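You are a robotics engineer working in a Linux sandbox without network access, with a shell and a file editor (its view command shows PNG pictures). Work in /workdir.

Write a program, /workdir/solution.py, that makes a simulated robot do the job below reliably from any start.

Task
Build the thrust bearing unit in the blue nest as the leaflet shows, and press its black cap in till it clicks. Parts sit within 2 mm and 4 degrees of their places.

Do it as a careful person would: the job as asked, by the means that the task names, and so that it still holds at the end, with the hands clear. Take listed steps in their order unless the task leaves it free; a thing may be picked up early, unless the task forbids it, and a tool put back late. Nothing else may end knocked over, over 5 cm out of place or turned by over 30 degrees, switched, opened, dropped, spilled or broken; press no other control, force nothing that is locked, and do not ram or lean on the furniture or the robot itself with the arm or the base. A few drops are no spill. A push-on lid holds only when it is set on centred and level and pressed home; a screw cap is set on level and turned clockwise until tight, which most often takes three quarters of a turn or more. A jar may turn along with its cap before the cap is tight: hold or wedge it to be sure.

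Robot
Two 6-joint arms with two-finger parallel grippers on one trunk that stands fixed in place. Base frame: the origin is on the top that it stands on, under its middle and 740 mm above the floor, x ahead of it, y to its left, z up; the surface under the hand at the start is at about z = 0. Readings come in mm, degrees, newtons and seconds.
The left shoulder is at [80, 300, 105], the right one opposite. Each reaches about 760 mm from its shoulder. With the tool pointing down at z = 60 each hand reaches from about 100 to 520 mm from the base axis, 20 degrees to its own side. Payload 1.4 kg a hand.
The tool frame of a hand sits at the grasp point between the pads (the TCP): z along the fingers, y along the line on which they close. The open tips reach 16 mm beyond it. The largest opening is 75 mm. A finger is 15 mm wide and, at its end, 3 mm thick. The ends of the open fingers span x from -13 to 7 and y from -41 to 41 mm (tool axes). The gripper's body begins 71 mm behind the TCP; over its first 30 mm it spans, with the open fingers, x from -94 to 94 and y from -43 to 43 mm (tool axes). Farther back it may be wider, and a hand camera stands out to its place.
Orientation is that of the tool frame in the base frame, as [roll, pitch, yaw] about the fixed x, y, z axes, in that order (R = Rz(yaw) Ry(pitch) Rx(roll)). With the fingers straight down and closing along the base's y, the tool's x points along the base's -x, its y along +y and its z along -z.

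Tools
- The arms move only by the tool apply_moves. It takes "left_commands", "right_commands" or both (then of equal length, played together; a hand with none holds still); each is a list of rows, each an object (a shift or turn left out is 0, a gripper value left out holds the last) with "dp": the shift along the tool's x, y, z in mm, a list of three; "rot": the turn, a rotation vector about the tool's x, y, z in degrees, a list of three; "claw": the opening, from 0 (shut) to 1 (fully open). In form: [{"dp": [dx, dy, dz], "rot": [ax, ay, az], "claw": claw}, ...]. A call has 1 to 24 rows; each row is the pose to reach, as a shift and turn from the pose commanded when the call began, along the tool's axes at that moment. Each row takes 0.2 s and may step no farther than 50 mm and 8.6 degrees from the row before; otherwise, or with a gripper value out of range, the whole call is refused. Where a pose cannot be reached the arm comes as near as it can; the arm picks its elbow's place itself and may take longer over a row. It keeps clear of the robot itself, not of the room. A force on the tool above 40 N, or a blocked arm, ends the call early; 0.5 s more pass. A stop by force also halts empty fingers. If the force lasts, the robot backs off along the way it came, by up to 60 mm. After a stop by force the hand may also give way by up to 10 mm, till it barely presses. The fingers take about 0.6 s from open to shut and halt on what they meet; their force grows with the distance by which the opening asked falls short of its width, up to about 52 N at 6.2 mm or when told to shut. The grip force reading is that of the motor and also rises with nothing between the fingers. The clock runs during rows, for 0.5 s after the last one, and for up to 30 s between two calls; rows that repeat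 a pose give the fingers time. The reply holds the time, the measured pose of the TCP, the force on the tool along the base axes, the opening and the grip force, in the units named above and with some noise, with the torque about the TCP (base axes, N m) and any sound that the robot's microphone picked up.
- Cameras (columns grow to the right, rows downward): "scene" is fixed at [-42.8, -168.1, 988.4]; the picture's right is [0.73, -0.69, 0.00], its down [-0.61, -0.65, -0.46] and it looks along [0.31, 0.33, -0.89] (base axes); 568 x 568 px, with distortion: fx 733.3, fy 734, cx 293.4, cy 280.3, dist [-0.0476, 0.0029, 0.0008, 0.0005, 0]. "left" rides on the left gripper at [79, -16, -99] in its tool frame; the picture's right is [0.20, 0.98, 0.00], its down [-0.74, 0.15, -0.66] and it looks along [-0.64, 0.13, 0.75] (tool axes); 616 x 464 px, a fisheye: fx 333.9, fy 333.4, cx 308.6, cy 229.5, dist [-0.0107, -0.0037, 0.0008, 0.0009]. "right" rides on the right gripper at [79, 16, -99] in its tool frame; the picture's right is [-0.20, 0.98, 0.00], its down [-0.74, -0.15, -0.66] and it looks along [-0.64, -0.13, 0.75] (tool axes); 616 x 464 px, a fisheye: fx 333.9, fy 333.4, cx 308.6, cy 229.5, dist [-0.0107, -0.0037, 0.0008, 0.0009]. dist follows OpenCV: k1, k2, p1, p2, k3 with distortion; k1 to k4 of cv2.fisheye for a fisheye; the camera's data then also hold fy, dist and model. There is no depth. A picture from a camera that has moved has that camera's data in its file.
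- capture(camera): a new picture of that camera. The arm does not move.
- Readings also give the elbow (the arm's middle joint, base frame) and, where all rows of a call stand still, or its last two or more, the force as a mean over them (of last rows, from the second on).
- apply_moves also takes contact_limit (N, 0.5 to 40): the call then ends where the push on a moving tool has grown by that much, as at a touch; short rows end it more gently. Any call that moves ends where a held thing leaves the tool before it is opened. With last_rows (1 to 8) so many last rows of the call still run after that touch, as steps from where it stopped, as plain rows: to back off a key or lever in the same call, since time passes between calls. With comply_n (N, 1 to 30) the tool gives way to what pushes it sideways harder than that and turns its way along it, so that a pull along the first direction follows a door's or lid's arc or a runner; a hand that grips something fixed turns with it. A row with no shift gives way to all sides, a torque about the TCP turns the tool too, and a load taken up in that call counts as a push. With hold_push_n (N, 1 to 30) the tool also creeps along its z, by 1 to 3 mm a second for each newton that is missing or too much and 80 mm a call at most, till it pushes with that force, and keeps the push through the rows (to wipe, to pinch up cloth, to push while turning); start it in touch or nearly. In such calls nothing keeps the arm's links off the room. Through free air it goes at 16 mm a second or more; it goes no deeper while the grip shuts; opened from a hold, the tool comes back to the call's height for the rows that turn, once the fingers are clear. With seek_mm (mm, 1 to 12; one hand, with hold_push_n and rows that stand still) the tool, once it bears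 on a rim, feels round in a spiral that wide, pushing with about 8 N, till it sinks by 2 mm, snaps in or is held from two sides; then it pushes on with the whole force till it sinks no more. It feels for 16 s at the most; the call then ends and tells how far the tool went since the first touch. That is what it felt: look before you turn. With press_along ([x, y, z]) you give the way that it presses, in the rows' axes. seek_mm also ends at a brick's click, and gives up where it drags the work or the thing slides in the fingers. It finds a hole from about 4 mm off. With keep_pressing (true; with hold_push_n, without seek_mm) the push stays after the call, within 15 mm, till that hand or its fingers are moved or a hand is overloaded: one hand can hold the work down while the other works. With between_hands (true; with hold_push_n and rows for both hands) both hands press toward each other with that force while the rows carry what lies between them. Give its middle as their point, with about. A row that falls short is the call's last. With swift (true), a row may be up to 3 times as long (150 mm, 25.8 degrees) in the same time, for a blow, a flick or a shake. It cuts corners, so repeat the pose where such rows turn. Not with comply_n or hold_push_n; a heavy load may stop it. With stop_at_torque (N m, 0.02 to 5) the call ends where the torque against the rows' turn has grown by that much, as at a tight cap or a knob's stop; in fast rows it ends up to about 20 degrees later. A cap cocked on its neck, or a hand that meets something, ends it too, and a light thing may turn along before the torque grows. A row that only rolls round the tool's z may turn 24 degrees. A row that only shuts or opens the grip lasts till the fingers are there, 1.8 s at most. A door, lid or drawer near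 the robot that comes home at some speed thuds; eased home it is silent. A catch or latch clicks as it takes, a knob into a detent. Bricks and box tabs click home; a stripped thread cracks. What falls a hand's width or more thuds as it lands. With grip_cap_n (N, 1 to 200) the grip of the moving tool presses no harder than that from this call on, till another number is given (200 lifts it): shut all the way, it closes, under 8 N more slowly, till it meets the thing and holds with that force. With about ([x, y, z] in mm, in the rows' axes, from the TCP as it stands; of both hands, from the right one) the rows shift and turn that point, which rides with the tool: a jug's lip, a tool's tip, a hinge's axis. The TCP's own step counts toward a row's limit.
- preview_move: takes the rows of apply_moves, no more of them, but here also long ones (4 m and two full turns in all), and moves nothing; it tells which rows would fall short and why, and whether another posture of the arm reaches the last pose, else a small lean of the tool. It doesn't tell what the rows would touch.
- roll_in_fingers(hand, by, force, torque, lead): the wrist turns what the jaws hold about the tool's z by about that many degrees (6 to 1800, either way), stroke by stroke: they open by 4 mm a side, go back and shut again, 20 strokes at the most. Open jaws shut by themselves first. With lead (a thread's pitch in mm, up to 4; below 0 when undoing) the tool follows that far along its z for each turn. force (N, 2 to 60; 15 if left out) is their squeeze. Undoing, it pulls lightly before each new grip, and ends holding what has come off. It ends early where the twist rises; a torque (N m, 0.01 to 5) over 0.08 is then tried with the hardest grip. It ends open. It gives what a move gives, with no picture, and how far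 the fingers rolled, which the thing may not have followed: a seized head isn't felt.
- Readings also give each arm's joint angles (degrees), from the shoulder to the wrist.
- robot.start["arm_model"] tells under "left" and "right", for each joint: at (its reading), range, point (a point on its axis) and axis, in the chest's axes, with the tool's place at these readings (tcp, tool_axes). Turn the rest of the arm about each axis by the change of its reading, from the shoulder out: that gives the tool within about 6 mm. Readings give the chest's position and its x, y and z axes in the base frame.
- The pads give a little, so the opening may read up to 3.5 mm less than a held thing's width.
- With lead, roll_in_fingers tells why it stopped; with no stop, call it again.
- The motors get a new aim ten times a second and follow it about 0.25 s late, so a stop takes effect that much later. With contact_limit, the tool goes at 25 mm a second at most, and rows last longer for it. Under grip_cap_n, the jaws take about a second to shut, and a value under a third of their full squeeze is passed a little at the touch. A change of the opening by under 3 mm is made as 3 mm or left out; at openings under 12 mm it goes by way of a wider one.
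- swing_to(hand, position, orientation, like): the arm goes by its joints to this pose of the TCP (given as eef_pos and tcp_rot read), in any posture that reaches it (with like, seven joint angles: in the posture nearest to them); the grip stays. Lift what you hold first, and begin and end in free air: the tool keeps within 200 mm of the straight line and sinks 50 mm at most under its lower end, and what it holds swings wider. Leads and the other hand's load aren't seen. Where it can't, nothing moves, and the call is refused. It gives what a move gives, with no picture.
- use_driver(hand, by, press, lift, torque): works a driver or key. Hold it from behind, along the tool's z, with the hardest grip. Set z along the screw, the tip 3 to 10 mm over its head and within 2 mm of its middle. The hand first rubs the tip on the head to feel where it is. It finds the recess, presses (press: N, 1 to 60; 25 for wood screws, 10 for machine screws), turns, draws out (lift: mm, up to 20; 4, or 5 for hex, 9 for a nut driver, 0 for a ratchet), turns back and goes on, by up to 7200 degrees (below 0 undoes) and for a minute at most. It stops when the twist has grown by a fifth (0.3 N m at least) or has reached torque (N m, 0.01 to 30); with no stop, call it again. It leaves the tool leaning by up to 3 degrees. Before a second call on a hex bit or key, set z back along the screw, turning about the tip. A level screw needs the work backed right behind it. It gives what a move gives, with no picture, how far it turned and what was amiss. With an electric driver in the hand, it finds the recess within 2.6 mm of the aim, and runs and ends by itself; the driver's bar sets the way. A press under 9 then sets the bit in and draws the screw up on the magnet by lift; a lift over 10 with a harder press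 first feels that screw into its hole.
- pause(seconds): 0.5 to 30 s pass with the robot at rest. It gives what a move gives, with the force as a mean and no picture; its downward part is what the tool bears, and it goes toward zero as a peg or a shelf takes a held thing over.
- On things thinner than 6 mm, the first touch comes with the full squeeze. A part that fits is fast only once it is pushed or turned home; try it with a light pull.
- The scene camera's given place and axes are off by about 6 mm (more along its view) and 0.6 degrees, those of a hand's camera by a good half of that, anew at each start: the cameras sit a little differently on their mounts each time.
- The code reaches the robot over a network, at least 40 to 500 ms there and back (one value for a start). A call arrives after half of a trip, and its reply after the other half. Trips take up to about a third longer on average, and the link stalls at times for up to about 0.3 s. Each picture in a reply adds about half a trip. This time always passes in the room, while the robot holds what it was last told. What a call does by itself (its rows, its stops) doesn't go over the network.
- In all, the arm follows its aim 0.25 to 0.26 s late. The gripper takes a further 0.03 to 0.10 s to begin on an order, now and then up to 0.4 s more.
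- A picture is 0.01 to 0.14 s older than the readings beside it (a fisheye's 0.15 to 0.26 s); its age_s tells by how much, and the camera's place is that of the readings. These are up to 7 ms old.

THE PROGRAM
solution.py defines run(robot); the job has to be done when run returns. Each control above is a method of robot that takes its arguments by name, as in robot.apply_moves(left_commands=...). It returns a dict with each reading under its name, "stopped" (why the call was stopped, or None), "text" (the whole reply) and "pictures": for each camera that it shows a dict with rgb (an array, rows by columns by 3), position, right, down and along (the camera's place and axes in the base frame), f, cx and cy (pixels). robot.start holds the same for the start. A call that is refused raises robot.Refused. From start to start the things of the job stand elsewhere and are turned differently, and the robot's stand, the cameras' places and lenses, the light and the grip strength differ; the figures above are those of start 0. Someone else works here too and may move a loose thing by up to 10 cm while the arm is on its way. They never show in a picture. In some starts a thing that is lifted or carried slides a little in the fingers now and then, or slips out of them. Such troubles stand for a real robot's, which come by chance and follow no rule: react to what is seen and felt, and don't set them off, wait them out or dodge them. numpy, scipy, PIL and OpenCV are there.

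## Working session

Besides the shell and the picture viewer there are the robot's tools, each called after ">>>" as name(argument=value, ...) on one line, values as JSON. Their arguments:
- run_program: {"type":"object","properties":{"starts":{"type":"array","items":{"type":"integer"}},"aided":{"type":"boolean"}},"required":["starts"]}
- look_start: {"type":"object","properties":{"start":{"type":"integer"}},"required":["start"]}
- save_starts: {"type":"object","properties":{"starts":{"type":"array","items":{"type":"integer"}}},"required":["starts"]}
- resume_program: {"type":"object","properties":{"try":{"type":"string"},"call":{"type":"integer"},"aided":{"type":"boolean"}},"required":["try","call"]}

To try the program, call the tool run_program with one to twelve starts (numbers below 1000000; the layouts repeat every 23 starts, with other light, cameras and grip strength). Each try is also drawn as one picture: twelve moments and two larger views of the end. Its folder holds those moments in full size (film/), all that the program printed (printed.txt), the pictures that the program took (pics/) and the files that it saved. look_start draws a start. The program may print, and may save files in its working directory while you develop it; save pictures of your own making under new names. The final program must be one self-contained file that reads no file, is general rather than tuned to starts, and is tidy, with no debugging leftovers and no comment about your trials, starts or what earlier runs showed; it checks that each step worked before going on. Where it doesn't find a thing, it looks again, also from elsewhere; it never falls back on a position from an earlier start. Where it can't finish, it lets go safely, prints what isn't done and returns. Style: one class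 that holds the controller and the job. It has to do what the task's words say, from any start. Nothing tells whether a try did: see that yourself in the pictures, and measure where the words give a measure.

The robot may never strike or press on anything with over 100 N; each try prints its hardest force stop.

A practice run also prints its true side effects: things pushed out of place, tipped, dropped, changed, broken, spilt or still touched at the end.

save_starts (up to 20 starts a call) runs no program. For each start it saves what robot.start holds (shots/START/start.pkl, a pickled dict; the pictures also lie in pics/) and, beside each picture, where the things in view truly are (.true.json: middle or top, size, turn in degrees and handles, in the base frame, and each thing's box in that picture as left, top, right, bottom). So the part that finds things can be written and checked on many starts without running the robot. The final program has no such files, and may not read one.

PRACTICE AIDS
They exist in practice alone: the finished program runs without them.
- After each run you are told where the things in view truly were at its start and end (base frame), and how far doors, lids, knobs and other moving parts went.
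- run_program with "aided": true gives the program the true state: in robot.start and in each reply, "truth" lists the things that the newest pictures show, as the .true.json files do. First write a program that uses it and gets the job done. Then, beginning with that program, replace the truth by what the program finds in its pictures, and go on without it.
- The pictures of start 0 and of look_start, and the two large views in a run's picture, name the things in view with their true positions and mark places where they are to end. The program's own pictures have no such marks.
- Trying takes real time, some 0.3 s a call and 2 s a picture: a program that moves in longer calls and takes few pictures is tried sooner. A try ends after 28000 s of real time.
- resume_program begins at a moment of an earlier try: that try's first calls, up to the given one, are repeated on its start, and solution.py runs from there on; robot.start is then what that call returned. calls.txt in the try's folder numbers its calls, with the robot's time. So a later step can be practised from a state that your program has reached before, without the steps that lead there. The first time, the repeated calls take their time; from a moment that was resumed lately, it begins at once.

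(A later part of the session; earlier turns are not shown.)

```bash
cd /workdir/dev; cat src/c_arm.py; sed -n 1,420p src/d_job.py
```

```text
ARM_FOOT = {"left": np.array([60.0, 300.0, 105.0]), "right": np.array([60.0, -300.0, 105.0])}
SHOULDER_OUT, UPPER_ARM, FOREARM, WRIST_LINK, ELBOW_BEND = 20.0, 264.0, 252.2, 74.0, 13.76
WRIST_TO_TCP = np.array([44.0, 0, 166.3])
JOINT_RANGE = np.array([(-140, 140), (-88, 118), (22, 175), (-88, 88), (-88, 88), (-118, 118)])


def links(hand, joints):
    """The poses of shoulder, elbow, wrist, hand and tool."""
    swing, shoulder, elbow, pitch, side, roll = joints
    chain = [frame(ARM_FOOT[hand], (0, 0, swing)) @ frame((SHOULDER_OUT, 0, 0), (0, shoulder, 0))]
    chain.append(chain[-1] @ frame((0, 0, UPPER_ARM), (0, elbow - ELBOW_BEND, 0)))
    chain.append(chain[-1] @ frame((0, 0, FOREARM), (0, pitch + ELBOW_BEND, 0)))
    chain.append(chain[-1] @ frame((0, 0, WRIST_LINK), (side, 0, 0)) @ frame(turn=(0, 0, roll)))
    return chain + [chain[-1] @ frame(WRIST_TO_TCP)]


def joints_for(hand, tool):
    """The joint angles of a tool pose; out of reach, the elbow comes out straight."""
    x, y, z = apply(tool, -WRIST_TO_TCP) - ARM_FOOT[hand]
    swing = np.arctan2(y, x)
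    axes = frame(turn=(0, 0, -np.degrees(swing)))[:3, :3] @ tool[:3, :3]
    pitch, side, roll = Rotation.from_matrix(axes).as_euler("YXZ")
    pitch %= 2 * np.pi
    out, up = np.hypot(x, y) - SHOULDER_OUT - WRIST_LINK * np.sin(pitch), z - WRIST_LINK * np.cos(pitch)
    bend = np.arccos(np.clip((out ** 2 + up ** 2 - UPPER_ARM ** 2 - FOREARM ** 2) / (2 * UPPER_ARM * FOREARM), -1, 1))
    shoulder = np.arctan2(out, up) - np.arctan2(FOREARM * np.sin(bend), UPPER_ARM + FOREARM * np.cos(bend))
    joints = np.degrees([swing, shoulder, bend, pitch - shoulder - bend, side, roll])
    return joints + (0, 0, ELBOW_BEND, -ELBOW_BEND, 0, 0)


def string(a, b, radius, count):
    return np.c_[np.linspace(a, b, count), np.full(count, radius)]


MAST = np.vstack([[(0, 0, 0, 55), (0, 0, 45, 40)], string((0, 0, 90), (-135, 0, 460), 30, 14),
                  string((-138, 0, 480), (-145, 0, 600), 24, 6), string((-138, -28, 638), (-138, 28, 638), 44, 3)])
HAND_BALLS = np.array([(-5, 25, -5, 20), (-5, -25, -5, 20), (-20, 30, -40, 32), (-20, -30, -40, 32),
                       (-25, 25, -80, 36), (-25, -25, -80, 36), (-65, 25, -75, 36), (-65, -25, -75, 36),
                       (-44, 0, -125, 42), (-44, 0, -170, 42), (-88, 0, -170, 38), (25, 0, -110, 30), (75, 0, -112, 36)])


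def arm_balls(hand, joints):
    """Balls (x, y, z, radius) that fill an arm."""
    shoulder, elbow, wrist, _, tool = links(hand, joints)
    knee = apply(elbow, (-45, 0, 65))
    return np.vstack([string(ARM_FOOT[hand] - (0, 0, 85), shoulder[:3, 3], 48, 3),
                      string(shoulder[:3, 3], elbow[:3, 3], 42, 8), string(elbow[:3, 3], knee, 48, 3),
                      string(knee, wrist[:3, 3], 40, 7), np.c_[apply(tool, HAND_BALLS[:, :3]), HAND_BALLS[:, 3]]])


def pose_of(reading, hand):
    turn = Rotation.from_euler("xyz", reading[hand + "_tcp_rot"], degrees=True)
    return frame(reading[hand + "_eef_pos"], turn.as_rotvec(degrees=True))


def hand_view(picture, tool, mount, opening):
    """A hand camera's view, less what the gripper hides."""
    view = make_view(picture, tool @ mount)
    finger = FINGER_BULK + (0, opening / 2, 0)
    palm = lattice([-85, 6], [-62, 0, 62], [-60, -120]).reshape(-1, 3)
    return without(view, *[cover(view, apply(tool, part), 3) for part in (finger, finger * (1, -1, 1), palm)])


WIDE = 75.0
JOINT_LAG = np.array([0.5, 1.3, 1.0, 1.2, 1.1, 0.8])  # how far friction holds each joint behind its command
JOINT_SAG = np.array([0, 0.25, 0.15, 0, 0, 0])
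ARM_STIFFNESS = 1400.0  # N mm a degree, of shoulder and elbow
PAD = np.array([2.5, 0, 13.5])  # the point between the fingertips that grips, in the tool's axes
RINGS = ("washer", "cage")
SEATS = (6.0, 14.0, 18.5, 24.5, 18.5)  # height of each part's foot in the unit
RIM = 33.0
MOUTH = {"cup": 13.0, "washer": 33.0, "cage": 32.0, "cap": 29.0}  # height of a part's foot as it enters
GRIP_HEIGHT = {"cup": 18.0, "washer": 2.2, "cage": 3.0, "cap": 25.0}
GRIP_WIDTH = {"cup": 60.0, "washer": 50.0, "cage": 49.0, "cap": 32.0}
OPENING = {"cup": WIDE, "washer": 68.0, "cage": 67.0, "cap": 72.0}
CUP_WEIGHT = 3.0
HOVER, CARRY = 72.0, 50.0  # heights of the fingertips on the way, and of a carried part


def bearing(hand, pose):
    x, y, _ = pose[:3, 3] - ARM_FOOT[hand]
    return np.degrees(np.arctan2(y, x))


def reach_of(hand, pose):
    return norm((pose[:3, 3] - ARM_FOOT[hand])[:2])


def stance(hand, pose, twist=0):
    """A round thing's pose, turned about its axis so that x points away from the arm."""
    x, y, _ = pose[:3, :3].T @ ((pose[:3, 3] - ARM_FOOT[hand]) * (1, 1, 0))
    return pose @ frame(turn=(0, 0, np.degrees(np.arctan2(y, x)) + twist))


def tilt_of(pose):
    return np.degrees(np.arccos(min(pose[2, 2], 1)))


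def lean_of(tool):
    return -np.degrees(np.arcsin(tool[2, 0]))


def grasp(kind, lean):
    """The tool's pose in a part's axes, the fingertips leaning away from the arm."""
    return frame((0, 0, GRIP_HEIGHT[kind]), (0, 180 - lean, 0)) @ frame(-PAD)


def entries(kind):
    """A part's possible poses as it enters the unit: a dipped edge goes in first, and starts a little inside."""
    return [frame((0.1 * dip, 0, MOUTH[kind]), (0, -dip, 0)) for dip in ((12, -12) if kind in RINGS else (2,))]


def raised(pose, height):
    return frame((0, 0, height)) @ pose


def tip_height(tool):
    return apply(tool, FINGER_LINE)[:, 2].min()


def above(tool):
    return raised(tool, HOVER - tip_height(tool))


def swung(hand, pose, angle):
    return frame(ARM_FOOT[hand], (0, 0, angle)) @ frame(-ARM_FOOT[hand]) @ pose


def blend(start, goal, share):
    return frame(share * (goal - start)[:3, 3]) @ start @ frame(turn=share * turn_of(inv(start) @ goal))


def shares(start, goal, step, turn_step):
    """Divides a move into even steps."""
    count = int(max(norm((goal - start)[:3, 3]) / step, norm(turn_of(inv(start) @ goal)) / turn_step)) + 1
    return np.arange(1, count + 1) / count


def way(hand, stops, step):
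    """Poses that swing round the arm's foot from stop to stop."""
    poses = stops[:1]
    for start, goal in zip(stops, stops[1:]):
        swing = bearing(hand, goal) - bearing(hand, start)
        poses += [swung(hand, blend(start, swung(hand, goal, -swing), share), swing * share)
                  for share in shares(start, goal, step, 5)]
    return poses


def drawn_in(hand, pose, reach):
    """The pose moved toward the arm's foot till it is within that reach."""
    return frame((pose[:3, 3] - ARM_FOOT[hand]) * (1, 1, 0) * min(reach / reach_of(hand, pose) - 1, 0)) @ pose


class BearingJob:
    """Drives the two arms and builds the unit."""

    def __init__(self, robot):
        self.robot = robot
        self.reading = robot.start
        self.arms = {hand: SimpleNamespace(
            command=self.tool(hand), opening=WIDE, lag=np.tile(JOINT_LAG, (3, 1)), stick=np.tile(JOINT_LAG, (3, 1)),
            given_mount=inv(self.tool(hand)) @ camera_of(robot.start["pictures"][hand]), mount=None, finger_pictures=[],
            home=frame(ARM_FOOT[hand], (0, 0, self.joints(hand)[0])) @ frame((170, 0, 20), (0, 178, 0)),
            nest=None, knows_nest=False) for hand in HANDS}
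        self.scene_shift = np.eye(4)
        self.leaflet = self.bench = self.load = self.near_hand = self.last_hand = None
        self.first_views, self.hints, self.vain_places, self.vain_grasps = [], [], [], []
        self.done, self.clicked = 0, False

    # Moving

    def tool(self, hand):
        return pose_of(self.reading, hand)

    def joints(self, hand):
        return joints_for(hand, self.tool(hand))

    def width(self, hand):
        return self.reading[hand + "_grip_width"]

    def send(self, hand, joint_rows):
        """Plays rows of joint angles."""
        arm, poses = self.arms[hand], [self.arms[hand].command]
        for joints in np.clip(joint_rows - self.sag(hand), *JOINT_RANGE.T):
            start, goal = poses[-1], links(hand, joints)[-1]
            poses += [blend(start, goal, share) for share in shares(start, goal, 49, 8.4)]
        for first in range(1, len(poses), 24):
            moves = inv(arm.command) @ poses[first:first + 24]
            rows = [{"dp": move[:3, 3].tolist(), "rot": turn_of(move).tolist(), "claw": arm.opening / WIDE}
                    for move in moves]
            self.reading = self.robot.apply_moves(**{hand + "_commands": rows})
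            arm.command = arm.command @ moves[-1]
            self.clicked |= any(line.startswith("heard") and ("snap" in line or "click" in line)
                                for line in self.reading["text"].splitlines())
            stop = self.reading["stopped"]
            if stop or first + 24 < len(poses) and norm(self.miss(hand, arm.command)) > 45:
                arm.command = self.tool(hand)
                self.relax(hand)
                raise RuntimeError(stop or f"the {hand} hand was held up on its way")

    def relax(self, hand):
        """Sets the command afresh to where the arm is; not with a stretched arm, which would lurch."""
        if self.joints(hand)[2] < 45:
            return
        command = links(hand, self.joints(hand) - self.sag(hand))[-1]
        with suppress(self.robot.Refused):
            self.reading = self.robot.swing_to(
                hand=hand, position=command[:3, 3].tolist(),
                orientation=Rotation.from_matrix(command[:3, :3]).as_euler("xyz", degrees=True).tolist())
            self.arms[hand].command = command

    def glide(self, hand, goal, step, by=()):
        """Moves to a pose, leading each joint by as much as its friction holds it back."""
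        arm = self.arms[hand]
        path = np.array([joints_for(hand, pose) for pose in way(hand, [self.tool(hand), *by, goal], step)])
        steps = np.diff(path, axis=0)
        ways = (np.sign(steps) * (abs(steps) * len(steps) > 0.15)).astype(int)
        rows = list(path[1:] + ways * arm.lag[ways, range(6)])
        self.send(hand, rows + [rows[-1]] * 3 + [path[-1]])
        short = (path[-1] - self.joints(hand)) * ways[-1]
        arm.lag[ways[-1], range(6)] += 0.5 * short.clip(-0.4, 0.4) * (abs(steps[-1]) > 0.3)

    def travel(self, hand, goal):
        """Goes to a pose in free air."""
        self.glide(hand, goal, 30, self.detour(hand, goal))
        if norm(self.miss(hand, goal)) > 25:
            raise RuntimeError(f"the {hand} hand fell short of where it was sent")

    def focus(self, hand):
        """The point that is steered, in the tool's axes: the foot of a held part, or else the fingertips."""
        return self.load.held[:3, 3] if self.is_holding(hand) else PAD

    def levers(self, hand):
        """How the steered point moves for one degree of each joint."""
        return np.array([self.miss(hand, links(hand, self.joints(hand) + step)[-1]) for step in np.eye(6)])

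    def give(self, hand, force):
        """How far the joints yield to a force that pulls the fingertips down."""
        return np.degrees(-self.levers(hand)[:, 2]) * force / ARM_STIFFNESS * (0, 1, 1, 0, 0, 0)

    def sag(self, hand):
        return JOINT_SAG + self.give(hand, CUP_WEIGHT * (self.is_holding(hand) and not self.done))

    def miss(self, hand, goal):
        return apply(goal - self.tool(hand), self.focus(hand))

    def settle(self, hand, goal, near, near_height):
        """Brings the steered point to where it is in a pose, by short nudges of shoulder and wrist."""
        stick, used = self.arms[hand].stick.copy(), [1, 3, 4]
        for _ in range(8):
            miss, levers = self.miss(hand, goal), self.levers(hand)[used]
            if norm(miss) > 14:
                raise RuntimeError(f"the {hand} hand is held off its place")
            if norm(miss[:2]) < near and abs(miss[2]) < near_height:
                self.arms[hand].stick = stick
                return
            wanted = np.linalg.solve(levers.T, miss)
            if abs(wanted[0] * levers[0, 2]) < 0.9 * near_height:
                wanted = np.r_[0, np.linalg.solve(levers[1:, :2].T, miss[:2])]
            ways = (np.sign(wanted) * (abs(wanted) * norm(levers, axis=1) > 0.6 * near)).astype(int)
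            push, aim = self.joints(hand), self.joints(hand)
            push[used] += ways * (stick[ways, used] + abs(wanted) / 0.75)
            aim[used] += wanted
            self.send(hand, [push, push, push, aim])
            stick[ways, used] += 0.7 * ((aim - self.joints(hand))[used] * ways).clip(-0.2, 0.2)

    def sink(self, hand, depth):
        """Lowers the hand by the shoulder alone, so that it rests lightly on what it meets."""
        lag, joints = self.arms[hand].lag[1, 1], self.joints(hand)
        leads = np.linspace(0.7 * lag, lag + depth / abs(self.levers(hand)[1, 2]), 10)
        self.send(hand, [joints + (0, lead, 0, 0, 0, 0) for lead in [*leads, leads[-1], leads[-1]]])

    def push(self, hand, force):
        """Presses straight down with about this force, then lets up."""
        joints, lead = self.joints(hand), self.give(hand, force)
        self.send(hand, [joints + lead * min(k / 8, 1) for k in range(1, 12)])
        self.send(hand, [self.joints(hand) + lead * share for share in (0.6, 0.3, 0, 0)])

    def jaws(self, hand, opening):
        self.arms[hand].opening = min(opening, WIDE)
        self.send(hand, [self.joints(hand)] * 5)

    def rise(self, hand):
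        """Lets go, and lifts the open hand above everything on the bench."""
        if self.is_holding(hand):
            self.jaws(hand, self.width(hand) + 8)
        if tip_height(self.tool(hand)) < HOVER - 8:
            self.glide(hand, above(self.tool(hand)), 8)
        if self.arms[hand].opening < WIDE:
            self.jaws(hand, WIDE)

    def is_holding(self, hand):
        return self.arms[hand].opening == 0 and self.width(hand) > 15

    def park(self, but=None):
        for hand, arm in self.arms.items():
            if hand != but and norm(self.miss(hand, arm.home)) > 25:
                self.rise(hand)
                self.travel(hand, arm.home)
                self.relax(hand)

    # Planning

    def strain(self, hand, tool):
        """The cost of a pose: it grows near the joints' ends, the leaflet and the mast, and is endless beyond."""
        joints = joints_for(hand, tool)
        spare = min((joints - JOINT_RANGE[:, 0]).min(), (JOINT_RANGE[:, 1] - joints).min())
        if spare < 2:
            return np.inf
        balls, sheet_gap = arm_balls(hand, joints), np.inf
        mast_gap = (norm(balls[:, None, :3] - MAST[:, :3], axis=-1) - balls[:, 3:] - MAST[:, 3]).min()
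        if self.leaflet is not None:
            (x, y, z), lean = apply(inv(self.leaflet), balls[:, :3]).T, np.radians(SHEET_LEAN)
            sides = [z * np.cos(lean) - x * np.sin(lean), abs(y) - SHEET_HALF, z - SHEET_LENGTH * np.sin(lean), -x]
            sheet_gap = (np.max(sides, 0) - balls[:, 3]).min()
        if min(sheet_gap, mast_gap) < -15 or (apply(tool, HAND_BALLS[4:, :3])[:, 2] < HAND_BALLS[4:, 3] + 5).any():
            return np.inf
        return 4 * max(9 - spare, 0) + max(55 - sheet_gap, 0) ** 2 / 30 + 2 * max(20 - mast_gap, 0)

    def detour(self, hand, goal):
        """The stops on the easiest way to a pose: none, or such that the arm swings where it is drawn in."""
        start = self.tool(hand)
        swing = bearing(hand, goal) - bearing(hand, start)
        routes = [[], [swung(hand, start, swing)], [swung(hand, goal, -swing)],
                  *[[drawn_in(hand, end, reach) for end in (start, goal)] for reach in (350, 290, 230)],
                  [swung(hand, self.arms[hand].home, bearing(hand, end) - bearing(hand, self.arms[hand].home))
                   for end in (start, goal)]]
        costs = [sum(6 + self.strain(hand, pose) for pose in way(hand, [start, *stops, goal], 30)[1:]) for stops in routes]
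        if min(costs) == np.inf:
            raise RuntimeError(f"the {hand} hand has no free way")
        return routes[np.argmin(costs)]

    def is_reached(self, hand, tool):
        """Whether the robot can come down to a pose, also some mm off, without meeting itself."""
        route = way(hand, [self.tool(hand), above(tool)], 60)
        poses = [route[len(route) // 2], route[-1], *[frame(shift) @ tool for shift in circle(10, -4, 6)]]
        rows = [{"dp": move[:3, 3].tolist(), "rot": turn_of(move).tolist()}
                for move in inv(self.arms[hand].command) @ poses]
        return "fall short" not in self.robot.preview_move(**{hand + "_commands": rows})["text"]

    def plan(self, hand, tool, cost, **details):
        """A pose to come down to, with all that it costs."""
        cost += self.strain(hand, tool) + self.strain(hand, above(tool)) / 2
        return SimpleNamespace(hand=hand, tool=tool, cost=cost, **details)

    def easiest(self, plans, purpose):
        """The cheapest of these plans whose pose the robot can take."""
        for plan in sorted(plans, key=lambda plan: plan.cost)[:60]:
            if plan.cost < np.inf and self.is_reached(plan.hand, plan.tool):
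                return plan
        raise RuntimeError(f"there is no room to {purpose}")

    def entry_plans(self, hand, kind, held):
        """The ways in which a part can go into the unit as it is held."""
        tools = [(stance(hand, self.arms[hand].nest) @ entry @ inv(held), entry) for entry in entries(kind)]
        return [self.plan(hand, tool, abs(lean_of(tool) - 8), entry=entry) for tool, entry in tools if -14 < lean_of(tool) < 40]

    def clash(self, hand, kind, tool):
        """How deep the fingers would reach into the unit in taking a part."""
        fingers = [(x, side * y, 16 - back) for back in range(0, 33, 8) for side in (-1, 1)
                   for x in np.linspace(-5 - back, 6, 4) for y in (GRIP_WIDTH[kind] / 2, OPENING[kind] / 2 + 3 + back / 5)]
        x, y, z = apply(inv(self.arms[hand].nest) @ tool, fingers).T
        return np.minimum(33 - np.hypot(x, y), RIM - 1 - z).clip(0).max() * (self.done > 0)

    def grasp_plan(self, kind, part, hands, view=None):
        """The easiest grasp of a part: one that can go on to the nest, with the fingers over bare bench."""
        plans = []
        tips = lattice([-8, 0, 8], [-24, -17, -10, 10, 17, 24], [16]).reshape(-1, 3)
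        tips[:, 1] += np.sign(tips[:, 1]) * (OPENING[kind] / 2 - 13)
        for hand, lean in product(hands, range(-24, 53, 4)):
            onward = np.mean([min([110] + [plan.cost for plan in self.entry_plans(hand, kind, inv(grasp(kind, lean + slip)))])
                              for slip in (-4, 0, 4)])
            for twist in range(-90, 91, 15):
                tool = stance(hand, part, twist) @ grasp(kind, lean)
                cost = onward + 0.3 * abs(lean) + 0.2 * abs(twist) + 0.02 * reach_of(hand, part)
                cost += 300 * max(abs(tool[2, 1]) - 0.06, 0)
                if view:
                    tones = tones_at(view, apply(tool, tips) * (1, 1, 0) + (0, 0, part[2, 3] + 5))
                    cost += 120 * (1 - colours(tones)["bench"]).sum() / len(tips) + 50 * self.clash(hand, kind, tool)
                cost += 40 * sum(norm((tool - vain)[:3, 3]) < 15 and norm(turn_of(inv(vain) @ tool)) < 20
                                 for vain in self.vain_grasps)
                plans.append(self.plan(hand, tool, cost, lean=lean, twist=twist, goes_on=onward < 110))
        return self.easiest(plans, f"take the {kind}")

    # Looking

    def look(self, hand):
        """A view from a hand's camera; pictures of the open fingers tell how the camera sits."""
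        arm = self.arms[hand]
        picture = self.robot.capture(camera=hand)["pictures"][hand]
        if arm.opening == WIDE and len(arm.finger_pictures) < 4:
            arm.finger_pictures.append(picture["rgb"])
            blurred = make_view({**picture, "rgb": np.mean(arm.finger_pictures, 0)}, arm.given_mount)
            arm.mount = inv(fit(blurred, "fingers", np.eye(4), (4, 3, 4, 0.4, 0.4, 0.4), 24)[0]) @ arm.given_mount
        return hand_view(picture, self.tool(hand), arm.mount, self.width(hand))

    def overview(self):
        """The scene camera's view, less what the robot hides."""
        picture = self.robot.capture(camera="scene")["pictures"]["scene"]
        view = make_view(picture, self.scene_shift @ camera_of(picture))
        return without(view, shadow(view, np.vstack([MAST] + [arm_balls(hand, self.joints(hand)) for hand in HANDS])))

    def look_around(self):
        """Views of the bench: first with the hands drawn back, then with each swung to other places."""
        self.park()
        self.bench = self.overview()
        yield [self.bench, *map(self.look, HANDS)]
        for angles, (hand, inward) in product(((35, 70), (-30, -60)), zip(HANDS, (-1, 1))):
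            for angle in angles:
                pose = swung(hand, frame((30, 0, 30)) @ self.arms[hand].home, inward * angle)
                if self.strain(hand, pose) < 20 and (inv(self.leaflet) @ pose)[0, 3] < -50:
                    self.park(but=hand)
                    self.travel(hand, pose)
                    yield [self.overview(), self.look(hand)]

    def sightings(self, view, kind):
        """Where a view shows such a thing on the bench; places that were tried in vain count for less."""
        sheet = apply(self.leaflet, sheet_points(np.linspace(-SHEET_HALF, SHEET_HALF, 5), [20, 150, SHEET_LENGTH]))
        found = [sighting for foot in {0, PEG_SHOULDER * (kind in RINGS)}
                 for sighting in spot(without(view, cover(view, sheet)), kind, foot, (380, 0), (330, 600))]
        barred = [(foot, 100) for foot in ARM_FOOT.values()]
        barred += [(arm.nest[:3, 3], 35) for arm in self.arms.values() if kind in RINGS]
        return [(score * 0.7 ** sum(norm((place - vain)[:2]) < 35 for vain in self.vain_places), place)
                for score, place in found if all(norm((place - other)[:2]) > gap for other, gap in barred)]

    def search(self, kind):
        """The likeliest place of a thing; looks on from elsewhere while no sighting is plain."""
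        found = [(0.6 * score, place) for view in self.first_views for score, place in self.sightings(view, kind)]
        for views in self.look_around():
            found += [sighting for view in views for sighting in self.sightings(view, kind)]
            if any(score > 0.68 for score, _ in found):
                break
        if not found:
            raise RuntimeError(f"no {kind} is to be seen")
        return max(found, key=lambda sighting: sighting[0])[1]

    def measure(self, view, kind, guesses, spread, reach, least=0.42):
        pose, support = max((fit(view, kind, guess, spread, reach) for guess in guesses),
                            key=lambda result: result[1], default=(None, 0))
        if support < least:
            raise RuntimeError(f"the {kind} is not where it was expected")
        return pose

    def locate(self, hand, view, kind, place):
        """The pose of the loose part that lies nearest to a place, level or tipped; None if there is none."""
        level = frame(turn=turn_of(self.arms[hand].nest))
        places = [found for foot in {0, PEG_SHOULDER} for _, found in spot(view, kind, foot, place, (30, 30))[:4]]
        tips = [(0, 0, 0), *circle(20, 0, 6), *circle(45, 0, 12 * (kind == "cap"))]
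        poses = []
        for found in places:
            toward = (view.camera[:3, 3] - found) * (1, 1, 0)
            fits = [fit(view, kind, frame(found + share * toward) @ level, (10, 10, 10, 1.5, 1.5, 0.01), 16)
                    for share in (0, 0.1, 0.2, 0.3)]
            for tip in tips:
                pose, support = fit(view, kind, frame(found) @ level @ frame((0, 0, FACE_HEIGHT[kind]), tip)
                                    @ frame((0, 0, -FACE_HEIGHT[kind])), (8, 8, 10, 10, 10, 0.01), 20)
                fits.append((pose, support - 0.08))
            pose, support = max(fits, key=lambda result: result[1])
            if support > 0.5 and -12 < pose[2, 3] < 42 and looks_like(view, kind, pose):
                poses.append((norm(project(view, pose[:3, 3]) - project(view, place)) / 200 - support, pose))
        return min(poses, key=lambda result: result[0], default=(0, None))[1]

    def measure_nest(self, hand, view):
        """Measures the nest, or the cup in it once that is there; gives the axis to build on."""
        arm, to_cup = self.arms[hand], frame((0, 0, SEATS[0]))
        plate = without(view, cover(view, bulk("cup", arm.nest @ to_cup), 8)) if self.done else view
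        arm.nest = self.measure(plate, "nest", [arm.nest], (3, 3, 2, 0.7, 0.7, 0.7), 12, 0.3)
        if not self.done:
            return stance(hand, arm.nest)
        return stance(hand, fit(view, "cup", arm.nest @ to_cup, (0.3, 0.3, 0.1, 0.05, 0.05, 0.01), 5)[0] @ inv(to_cup))

    def hover(self, hand, nest):
        """Brings an empty hand above the nest, and looks."""
        self.park(but=hand)
        plans = [self.plan(hand, stance(hand, nest) @ grasp("cap", lean), abs(lean - 4)) for lean in range(-8, 33, 4)]
        self.travel(hand, above(self.easiest(plans, "get at the nest").tool))
        return self.look(hand)

    def shows(self, view, axis, layer):
        """Whether that part of the order lies on top in the unit, in its seat."""
        kind, seat = ORDER[layer], axis @ frame((0, 0, SEATS[layer]))
        mouth = without(view, 1 - cover(view, apply(axis, circle(25, RIM + 4 * (kind == "cap"))), -3))
        pose, support = fit(mouth if kind in RINGS else view, kind, seat, (0.4, 0.4, 1, 1, 1, 0.01), 8)
```

```bash
cd /workdir/dev; sed -n 420,690p src/d_job.py; cat dbg.py; cat stub.py stub_drop.py; cat mk.sh
```

```text
        pose, support = fit(mouth if kind in RINGS else view, kind, seat, (0.4, 0.4, 1, 1, 1, 0.01), 8)
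        error = inv(seat) @ pose
        return (support > 0.45 and norm(error[:2, 3]) < 2 and abs(error[2, 3] + 0.5) < 2 and tilt_of(error) < 4
                and looks_like(mouth, kind, pose))

    # The steps

    def learn_nest(self, hand, place):
        """Measures the nest for the first time with a hand; each arm reads its place a little differently."""
        view = self.hover(hand, frame(place))
        guesses = [frame(found, (0, 0, yaw)) for _, found in spot(view, "nest", 0, place, (30, 30))[:1]
                   for yaw in range(0, 180, 15)]
        if self.done and guesses:
            view = without(view, cover(view, bulk("cup", raised(guesses[0], SEATS[0])), 12))
        self.arms[hand].nest = self.measure(view, "nest", guesses, (8, 8, 10, 3, 3, 8), 20, 0.45)
        self.arms[hand].knows_nest = True

    def find_nest(self):
        """Finds the nest, measures it with the nearer hand and lines the scene camera up with that."""
        place = self.search("nest")
        self.vain_places.append(place)
        self.near_hand = min(HANDS, key=lambda hand: reach_of(hand, frame(place)))
        self.learn_nest(self.near_hand, place)
        middle = self.arms[self.near_hand].nest[:3, 3] * (1, 1, 0)
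        for arm in self.arms.values():
            arm.nest = arm.nest if arm.knows_nest else frame(middle)
        for _, seen in spot(self.bench, "nest", 0, middle, (30, 30))[:1]:
            self.scene_shift = frame((middle - seen).clip(-40, 40))
        self.leaflet, self.vain_places = self.scene_shift @ self.leaflet, []
        return True

    def pick(self, kind):
        """Finds a part, grips it and lifts it."""
        place = self.hints.pop() if self.hints else self.search(kind)
        self.vain_places.append(place)
        plan = self.grasp_plan(kind, frame((*place[:2], PEG_SHOULDER * (kind in RINGS))), HANDS)
        hand = plan.hand
        if plan.goes_on and not self.arms[hand].knows_nest:
            self.learn_nest(hand, self.arms[hand].nest[:3, 3])
        self.park(but=hand)
        self.travel(hand, above(plan.tool))
        view = self.look(hand)
        part = self.locate(hand, view, kind, place)
        if part is None:
            self.vain_grasps.append(plan.tool)
            raise RuntimeError(f"no {kind} lies where one seemed to be")
        self.vain_places.pop()
        on_peg = (kind in RINGS and -6 < part[2, 3] - PEG_SHOULDER < 9
                  and norm((part - self.arms[hand].nest)[:2, 3]) > 80)
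        plan = self.grasp_plan(kind, part, [hand], None if on_peg else without(view, cover(view, bulk(kind, part), 3)))
        self.vain_grasps.append(plan.tool)
        hold = grasp(kind, plan.lean)
        lowest = FACE_HEIGHT[kind] + 3.5 if kind == "cap" else -1 if on_peg else 0
        hold = raised(hold, max(lowest - tip_height(hold), 0))
        self.arms[hand].opening = OPENING[kind]

        def aim():
            return stance(hand, part, plan.twist) @ hold

        self.travel(hand, raised(aim(), max(55 - tip_height(aim()), 35)))
        for height, doubt in ((22, 5), (0, 3)):
            part = self.measure(self.look(hand), kind, [part], (doubt, doubt, doubt, 1, 1, 0.01), 5 * doubt)
            self.glide(hand, raised(aim(), height + 1.5), 8)
        for _ in range(3):
            part = self.measure(self.look(hand), kind, [part], (1.5, 1.5, 1.5, 1, 1, 0.01), 10)
            if abs(self.miss(hand, aim())[2]) < (0.7 if kind in RINGS else 1.5) and norm(self.miss(hand, aim())) < 2:
                break
            self.settle(hand, aim(), 1.0, 0.6)
        self.load, self.last_hand = SimpleNamespace(kind=kind, held=inv(hold)), hand
        self.jaws(hand, 0)
        if abs(self.width(hand) + 1.5 - GRIP_WIDTH[kind]) > 4:
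            self.rise(hand)
            raise RuntimeError(f"the fingers missed the {kind}")
        self.vain_places, self.vain_grasps = [], []
        self.glide(hand, raised(self.tool(hand), 10), 3)
        self.glide(hand, raised(aim(), max(CARRY + 3 - part[2, 3], 22)), 15)
        self.look_at_load(hand)
        return hand

    def look_at_load(self, hand):
        """Measures how the part sits in the fingers; gives the view of all else."""
        view, tool, load = self.look(hand), self.tool(hand), self.load
        try:
            part = self.measure(view, load.kind, [tool @ load.held], (2, 0.3, 2, 1, 4, 0.01), 14, 0.55)
        except RuntimeError:
            guesses = [tool @ frame(PAD + slide, (0, turn, 0)) @ frame(-PAD) @ load.held
                       for turn in range(-30, 31, 15) for slide in [(0, 0, 0), (5, 0, 0), (-5, 0, 0), (0, 0, 5)]]
            part = self.measure(view, load.kind, guesses, (2, 0.3, 2, 1, 4, 0.01), 14, 0.35)
        load.held = inv(tool) @ part
        return without(view, cover(view, bulk(load.kind, part), 3))

    def insert(self, hand):
        """Carries the part to the nest, lines it up by the camera and lowers it in."""
        load = self.load
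        if not self.arms[hand].knows_nest:
            raise RuntimeError(f"the {hand} hand can't get at the nest")
        gap = 8 if load.kind in RINGS else 5
        entry = None
        for step in range(10):
            if entry is None or abs(lean_of(aim) - lean_of(plan.tool)) > 7:
                plan = self.easiest(self.entry_plans(hand, load.kind, load.held), f"put the {load.kind} in as it is held")
                entry = plan.entry
                self.travel(hand, raised(plan.tool, CARRY - MOUTH[load.kind]))
            axis = self.measure_nest(hand, self.look_at_load(hand))
            joints = joints_for(hand, axis @ entry @ inv(load.held))
            aim = links(hand, joints - (0, np.degrees(gap / reach_of(hand, axis)), 0, 0, 0, 0))[-1]
            miss = self.miss(hand, aim)
            if norm(miss) > 7 or tilt_of(inv(aim) @ self.tool(hand)) > 4:
                self.glide(hand, aim, 5)
            elif norm(miss[:2]) > 0.6 + 0.08 * step or abs(miss[2]) > 2.5:
                self.settle(hand, aim, 0.45, 1.8)
            else:
                break
        self.sink(hand, gap + 3 + (0 if load.kind in RINGS else MOUTH[load.kind] - SEATS[self.done]))
        self.rise(hand)

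    def set_down(self, hand):
        """Sets the part down on bare bench, where it can be gripped afresh."""
        taker = self.near_hand
        patch, plans = np.vstack([circle(radius, 0, radius // 2) for radius in (10, 25, 40, 55, 70)]), []
        hold = inv(self.load.held)
        hold = frame(turn=(0, lean_of(hold) - np.clip(lean_of(hold), -16, 50), 0)) @ hold
        for place in lattice(range(140, 561, 35), range(-420, 421, 35), [0]).reshape(-1, 3):
            part = frame(place)
            tool = stance(hand, part) @ hold
            points = patch + place
            if apply(tool, HAND_BALLS[-1, :3])[2] < 80:
                points = np.vstack([points, patch + apply(tool, HAND_BALLS[-1, :3]) * (1, 1, 0)])
            bare = colours(tones_at(self.bench, points))["bench"].sum() / len(points)
            cost = (600 * (1 - bare) + 0.05 * norm(self.miss(hand, tool)) + 0.15 * abs(reach_of(taker, part) - 310)
                    + min(self.strain(taker, stance(taker, part) @ grasp(self.load.kind, 4)), 100))
            plans.append(self.plan(hand, tool, cost))
        tool = self.easiest(plans, f"set the {self.load.kind} down").tool
        if (self.tool(hand) @ self.load.held)[2, 3] < CARRY - 8:
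            self.glide(hand, raised(self.tool(hand), CARRY - (self.tool(hand) @ self.load.held)[2, 3]), 8)
        self.travel(hand, raised(tool, CARRY))
        self.glide(hand, raised(tool, 8), 8)
        self.sink(hand, 16)
        self.hints.append(apply(tool, PAD))
        self.rise(hand)

    def free_hands(self):
        """Leaves both hands empty, open and above the things."""
        for hand in HANDS:
            if self.is_holding(hand):
                self.set_down(hand)
            elif self.arms[hand].opening == 0:
                self.hints.append(apply(self.tool(hand), PAD) * (1, 1, 0))
            self.rise(hand)

    def coax(self, hand, axis, twist):
        """Closes the fingertips just above the cup's rim, which pushes in a ring that has caught on it."""
        poses = {lean: grasp("washer", lean) for lean in range(-8, 33, 4)}
        goal = self.easiest([self.plan(hand, stance(hand, axis, twist) @ raised(pose, RIM + 1.2 - tip_height(pose)), abs(lean))
                             for lean, pose in poses.items()], "centre the ring").tool
        self.travel(hand, raised(goal, 25))
        self.glide(hand, goal, 8)
        self.settle(hand, goal, 1.0, 0.6)
        self.jaws(hand, 48)
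        self.jaws(hand, WIDE)
        self.rise(hand)

    def is_in(self, hand):
        """Looks whether the part that is due lies in its seat; helps a ring in that has caught on the rim."""
        kind = ORDER[self.done]
        for twist in (0, 60, -60, None):
            view = self.hover(hand, self.arms[hand].nest)
            axis = self.measure_nest(hand, view)
            if self.shows(view, axis, self.done):
                return True
            stray = self.locate(hand, view, kind, axis[:3, 3])
            offset = np.inf if stray is None else norm((inv(axis) @ stray)[:2, 3])
            if 7 * (kind in RINGS) < offset < 55:
                self.hints.append(stray[:3, 3])
                return False
            if kind not in RINGS or self.shows(view, axis, self.done - 1):
                return False
            if twist is not None:
                self.coax(hand, axis, twist)
        raise RuntimeError(f"the {kind} lies askew in the cup")

    def add_part(self):
        """Checks on the last try at the part that is due, and makes another if that left it out."""
        if self.last_hand:
            seated = self.is_in(self.last_hand if self.arms[self.last_hand].knows_nest else self.near_hand)
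            self.last_hand = None
            if seated:
                self.done, self.hints = self.done + 1, []
                return True
        self.insert(self.pick(ORDER[self.done]))
        return False

    def press_cap(self):
        """Presses on the cap's knob with the shut fingertips, harder each time, till it clicks."""
        hand = self.near_hand
        axis = self.measure_nest(hand, self.hover(hand, self.arms[hand].nest))
        if not self.clicked:
            goal = self.easiest([self.plan(hand, axis @ frame((2, 0, 60), (0, 180 - lean, 0)) @ frame((-6, 0, -16)), abs(lean - 8))
                                 for lean in range(0, 33, 4)], "press the cap").tool
            self.jaws(hand, 0)
            self.glide(hand, goal, 8)
            self.settle(hand, goal, 1, 2)
            self.sink(hand, 11)
            for force in range(15, 46, 5):
                self.push(hand, force)
                if self.clicked:
                    break
            self.rise(hand)
        if not self.clicked:
            self.done, self.last_hand = len(ORDER) - 1, hand
            self.persist(self.add_part, 8)
            raise RuntimeError("the cap has not clicked")
        view = self.hover(hand, self.arms[hand].nest)
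        if not self.shows(view, self.measure_nest(hand, view), len(ORDER) - 1):
            raise RuntimeError("the cap does not sit straight")
        return True

    def survey(self):
        """Draws the hands back and finds the leaflet."""
        self.first_views = self.first_views or [self.overview(), *map(self.look, HANDS)]
        for hand in HANDS:
            self.relax(hand)
        self.park()
        self.leaflet = find_leaflet([self.first_views[0], self.overview()], [*self.first_views[1:], *map(self.look, HANDS)])
        return True

    def withdraw(self):
        self.park()
        return True

    def persist(self, step, tries):
        """Repeats a step, each time with free hands, till it reports that it is done."""
        reason = "it would not go in"
        for _ in range(tries):
            try:
                self.free_hands()
                if step():
                    return
            except (RuntimeError, self.robot.Refused) as trouble:
                reason = trouble
        raise RuntimeError(reason)

    def build(self):
        try:
            self.persist(self.survey, 3)
            self.persist(self.find_nest, 4)
            for _ in ORDER:
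                self.persist(self.add_part, 16)
            self.persist(self.press_cap, 3)
            print("The unit is built, and its cap has clicked in.")
        except RuntimeError as trouble:
            left = [f"putting in the {kind}" for kind in ORDER[self.done:]] + ["pressing the cap home"]
            print(f"Not done: {', '.join(left)} ({trouble}).")
        try:
            self.persist(self.withdraw, 3)
        except RuntimeError as trouble:
            print(f"Not done: drawing the hands back ({trouble}).")


def run(robot):
    BearingJob(robot).build()
"""dev hooks: logs calls and fits, saves overlays"""
import prog,pickle,os,time,sys,traceback
from prog import *
np.set_printoptions(precision=1,suppress=True,linewidth=200)
FITS=[];N=[0];LOG=[];PICS={}
def log(*a): LOG.append(' '.join(str(x) for x in a))
def say(*a): log(*a);print(*a)
def overlay(view,kind,pose,size=420,label=''):
    P,_=prog.outline(kind,(inv(pose)@view.camera)[:3,3]);uv=project(view,apply(pose,P))
    ok=sample(view.clear,uv[None])[0]>.99
    c=(uv.min(0)+uv.max(0))/2;r=max((uv.max(0)-uv.min(0)).max()/2+14,30);k=size/2/r
    im=cv2.warpAffine(view.lens['rgb'][...,::-1].astype(np.uint8),np.array([[k,0,size/2-k*c[0]],[0,k,size/2-k*c[1]]]),(size,size),flags=cv2.INTER_CUBIC)
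    im=(255*(im/255.)**.7).astype(np.uint8)
    for q,o in zip(uv,ok):
        if o: cv2.circle(im,tuple((((q-c)*k+size/2)*8).astype(int)),6,(0,0,255),-1,cv2.LINE_AA,3)
    cv2.putText(im,label,(3,16),0,.55,(0,255,255),2)
    return im
def keep(view,**k):
    N[0]+=1;i=id(view.lens['rgb'])
    if i not in PICS: PICS[i]=(view.lens['rgb'],{**view.lens,'rgb':cv2.imencode('.png',view.lens['rgb'].astype(np.uint8))[1]})
    FITS.append(dict(n=N[0],lens=PICS[i][1],camera=view.camera,clear=np.packbits(view.clear>.5),**k));return N[0]
_fit=prog.fit;LAST=[]
def fit(view,kind,guess,spread,*a,**k):
    pose,s=_fit(view,kind,guess,spread,*a,**k);LAST.append((s,pose,guess));return pose,s
prog.fit=fit
def tone(view,kind,pose):
    if kind not in FACE_HEIGHT: return ''
    t=tones_at(view,apply(pose,circle(20.5,FACE_HEIGHT[kind])))
    return 'tone '+' '.join('%.2f'%x for x in np.median(t,0)) if len(t) else 'tone none'
class Spy:
    def __init__(s,r): s.r=r;s.n=0;s.truth={};s.first={};s.take(r.start)
    def take(s,o):
        for t in o.get('truth') or []: s.truth[t['name']]=t;s.first.setdefault(t['name'],t)
    def __getattr__(s,k):
        f=getattr(s.r,k)
        if k in('start','Refused'): return f
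        def g(**kw):
            s.n+=1
            try: o=f(**kw)
            except Exception as e: say('   !refused',s.n,k,str(e)[:200]);raise
            s.take(o)
            ex=[l for l in o.get('text','').split('\n') if not l.startswith(('left_','right_','chest','time_s','left joints allow','right joints allow','stops so far'))] if k not in('capture','preview_move') else []
            if o.get('stopped') or ex: log('   !call',s.n,k,o.get('stopped'),[e[:300] for e in ex])
            if k=='preview_move' and 'fall short' in o['text']: log('   preview',s.n,o['text'][:260].replace('\n',' | '))
            return o
        return g
def traced(cls):
    class T(cls):
        def glide(s,hand,goal,step,by=()):
            st=max(s.strain(hand,p) for p in way(hand,[s.tool(hand),*by,goal],30));r=super().glide(hand,goal,step,by)
            log(f'  c{s.robot.n} glide',hand,goal[:3,3],'by',[int(reach_of(hand,b)) for b in by],'strain %.0f'%st,'miss',s.tool(hand)[:3,3]-goal[:3,3],'dq',s.joints(hand)-joints_for(hand,goal))
        def settle(s,hand,goal,*a,**k):
            n=s.robot.n;r=super().settle(hand,goal,*a,**k)
            log(f'  c{s.robot.n} settle {s.robot.n-n} calls miss',apply(s.tool(hand),PAD)-apply(goal,PAD),'rot',turn_of(inv(goal)@s.tool(hand)))
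        def jaws(s,hand,*a,**k):
            t=s.tool(hand);r=super().jaws(hand,*a,**k)
            log(f'  c{s.robot.n} jaws',a,s.reading[hand+'_grip_width'],s.reading[hand+'_grip_force'],'moved',(inv(t)@s.tool(hand))[:3,3])
        def sink(s,hand,d):
            def rel(t):
                if s.is_holding(hand) and s.axis is not None:
                    e=inv(s.axis)@s.tool(hand)@s.load.held;log(f'REL c{s.robot.n}',s.load.kind,t,e[:3,3]-(0,0,MOUTH[s.load.kind]),turn_of(e),s.reading[hand+'_ft_force'])
            rel('before');super().sink(hand,d);rel('down')
        def push(s,hand,f):
            super().push(hand,f);log(f'PUSH c{s.robot.n}',f,s.clicked,apply(inv(s.axis)@s.tool(hand),(6,0,16)))
        def measure_nest(s,hand,view):
            s.axis=super().measure_nest(hand,view);return s.axis
        axis=None
        def persist(s,step,*a,**k):
            def st():
                try: return step()
                except Exception as e: say(f'TROUBLE c{s.robot.n} done={s.done}',str(e)[:150]);raise
            return super().persist(st,*a,**k)
        def free_hands(s):
            try: super().free_hands()
            except Exception as e: say(f'TROUBLE(free) c{s.robot.n}',str(e)[:150]);raise
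        def set_down(s,hand):
            say(f'SETDOWN c{s.robot.n}',hand,s.load.kind);super().set_down(hand)
        def coax(s,*a):
            say(f'COAX c{s.robot.n}');super().coax(*a)
        def search(s,kind):
            p=super().search(kind);log(f'SEARCH c{s.robot.n}',kind,p);return p
        def sightings(s,view,kind):
            r=super().sightings(view,kind);log('    seen#',keep(view,what='seen',kind=kind,leaflet=s.leaflet),kind,view.lens['model'],[(round(float(a),2),*map(int,p)) for a,p in sorted(r,key=lambda x:-x[0])[:5]]);return r
        def easiest(s,plans,purpose):
            n=s.robot.n;p=super().easiest(plans,purpose)
            log(f'PLAN c{s.robot.n}',purpose,p.hand,p.tool[:3,3],'lean %.0f'%lean_of(p.tool),getattr(p,'lean',''),'twist',getattr(p,'twist',''),'cost %.0f strain %.0f'%(p.cost,s.strain(p.hand,p.tool)),'previews',s.robot.n-n);return p
        def look_at_load(s,hand):
            h=s.load.held;v=super().look_at_load(hand);e=inv(h)@s.load.held;log('  HELD',s.load.kind,e[:3,3],turn_of(e),'tip %.1f'%tip_height(inv(s.load.held)));return v
        def measure(s,view,kind,guesses,spread,reach,*a):
            LAST.clear()
            try: return super().measure(view,kind,guesses,spread,reach,*a)
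            finally:
                if LAST:
                    sup,pose,guess=max(LAST,key=lambda x:x[0]);d=inv(guess)@pose
                    log(f'    fit#{keep(view,what="fit",kind=kind,guess=guess,spread=spread,a=(reach,),pose=pose,s=sup)} c{s.robot.n} {kind} sup {sup:.2f} at',pose[:3,3],'tilt',np.degrees(pose[:2,2]),'d',d[:3,3],turn_of(d))
        def locate(s,hand,view,kind,place):
            LAST.clear();p=super().locate(hand,view,kind,place)
            sup,pose,_=([x for x in LAST if x[1] is p] or [max(LAST,key=lambda x:x[0],default=(0,frame(place),0))])[0]
            log(f'LOCATE#{keep(view,what="locate",kind=kind,place=place,pose=pose,s=sup,nest=s.arms[hand].nest)} c{s.robot.n}',kind,'NONE' if p is None else 'ok',f'sup {sup:.2f} at',pose[:3,3],'tilt',np.degrees(pose[:2,2]),tone(view,kind,pose),'place',place);return p
        def shows(s,view,axis,layer):
            LAST.clear();r=super().shows(view,axis,layer);sup,pose,guess=LAST[-1];d=inv(guess)@pose
            log(f'SHOWS#{keep(view,what="shows",kind=ORDER[layer],axis=axis,layer=layer,pose=pose,s=sup)} c{s.robot.n}',layer,ORDER[layer],r,f'sup {sup:.2f}',d[:3,3],'tilt %.1f'%tilt_of(d),tone(view,ORDER[layer],pose));return r
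        def send(s,hand,*a,**k):
            super().send(hand,*a,**k)
            if norm(s.reading[hand+'_ft_force'])>11: log(f'  c{s.robot.n} FORCE',s.reading[hand+'_ft_force'],s.reading[hand+'_eef_pos'],s.reading[hand+'_tcp_rot'])
        def leaf(s,t):
            th=s.robot.truth.get('leaflet')
            if th:
                e=inv(frame(th['centre'][:2]+[0],(0,0,th['yaw']+90))@frame((-95,0,0)))@s.leaflet;log('LEAF',t,e[:2,3],'%.1f'%turn_of(e)[2],'shift',s.scene_shift[:2,3])
        def survey(s):
            r=super().survey();s.leaf('raw');return r
        def find_nest(s):
            r=super().find_nest();s.leaf('shifted');return r
    return T
def dropper(seed):
    def wrap(cls):
        class D(cls):
            rng=np.random.default_rng(seed);drops={}
            def insert(s,hand):
                if s.arms[hand].knows_nest and not s.drops.get(s.done) and s.rng.random()<.8:
                    s.drops[s.done]=1;k=s.load.kind
                    goal=raised(s.easiest(s.entry_plans(hand,k,s.load.held),'drop').tool,CARRY-MOUTH[k])
                    path=way(hand,[s.tool(hand),*s.detour(hand,goal),goal],5)
                    u=s.rng.random();i=int(s.rng.random()*min(16,len(path)))
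                    i=i if u<.3 else len(path)-1-i if u<.85 else int(s.rng.random()*len(path))
                    s.travel(hand,path[i]);say('DROP',s.robot.n,k,'at',(s.tool(hand)@s.load.held)[:3,3],'from nest %.0f'%norm((s.tool(hand)@s.load.held-s.arms[hand].nest)[:2,3]))
                    s.jaws(hand,s.width(hand)+8);s.jaws(hand,0);raise RuntimeError('test drop')
                s.drops[s.done]=1
                super().insert(hand)
        return D
    return wrap
def run_drops(robot): run(robot,dropper(int(robot.start['pictures']['scene']['rgb'].sum())))
def run(robot,wrap=lambda c:c):
    spy=Spy(robot);job=wrap(traced(BearingJob))(spy)
    try: job.build()
    except Exception: say(traceback.format_exc())
    finally:
        try:
            spy.capture(camera='scene')
            say('MOVED',[(k,(np.array(spy.truth[k]['centre'])-spy.first[k]['centre']).tolist(),spy.truth[k]['yaw']-spy.first[k]['yaw']) for k in('leaflet','peg board') if k in spy.first and norm(np.array(spy.truth[k]['centre'])-spy.first[k]['centre'])>1.5])
        except Exception as e: say('x',e)
        say('END calls',spy.n,'time',job.reading['time_s'],'done',job.done,'clicked',job.clicked)
        pickle.dump(FITS,open('fits.pkl','wb'));open('log.txt','w').write('\n'.join(LOG)+'\n')
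import sys; sys.path.insert(0,'/workdir/dev')
from dbg import run
import sys; sys.path.insert(0,'/workdir/dev')
from dbg import run_drops as run
cd /workdir/dev; cat src/*.py > prog.py
```

```bash
cd /workdir/dev; sh mk.sh; cp prog.py ../solution.py; cp prog.py prog_ok2.py; python3 -c "import ast;ast.parse(open('/workdir/solution.py').read())"; df -h /workdir | tail -1; ls ../runs
```

```text
/dev/vda        252G  5.3G   76G   7% /
018_start10
018_start103
018_start16
018_start20
018_start21
018_start22
018_start27
018_start29
018_start41
018_start48
018_start74
018_start80
024_start103
024_start16
024_start200
024_start209
024_start218
024_start234
024_start48
024_start80
025_start207
025_start208
025_start210
025_start211
025_start212
025_start213
025_start214
025_start215
025_start216
025_start217
```

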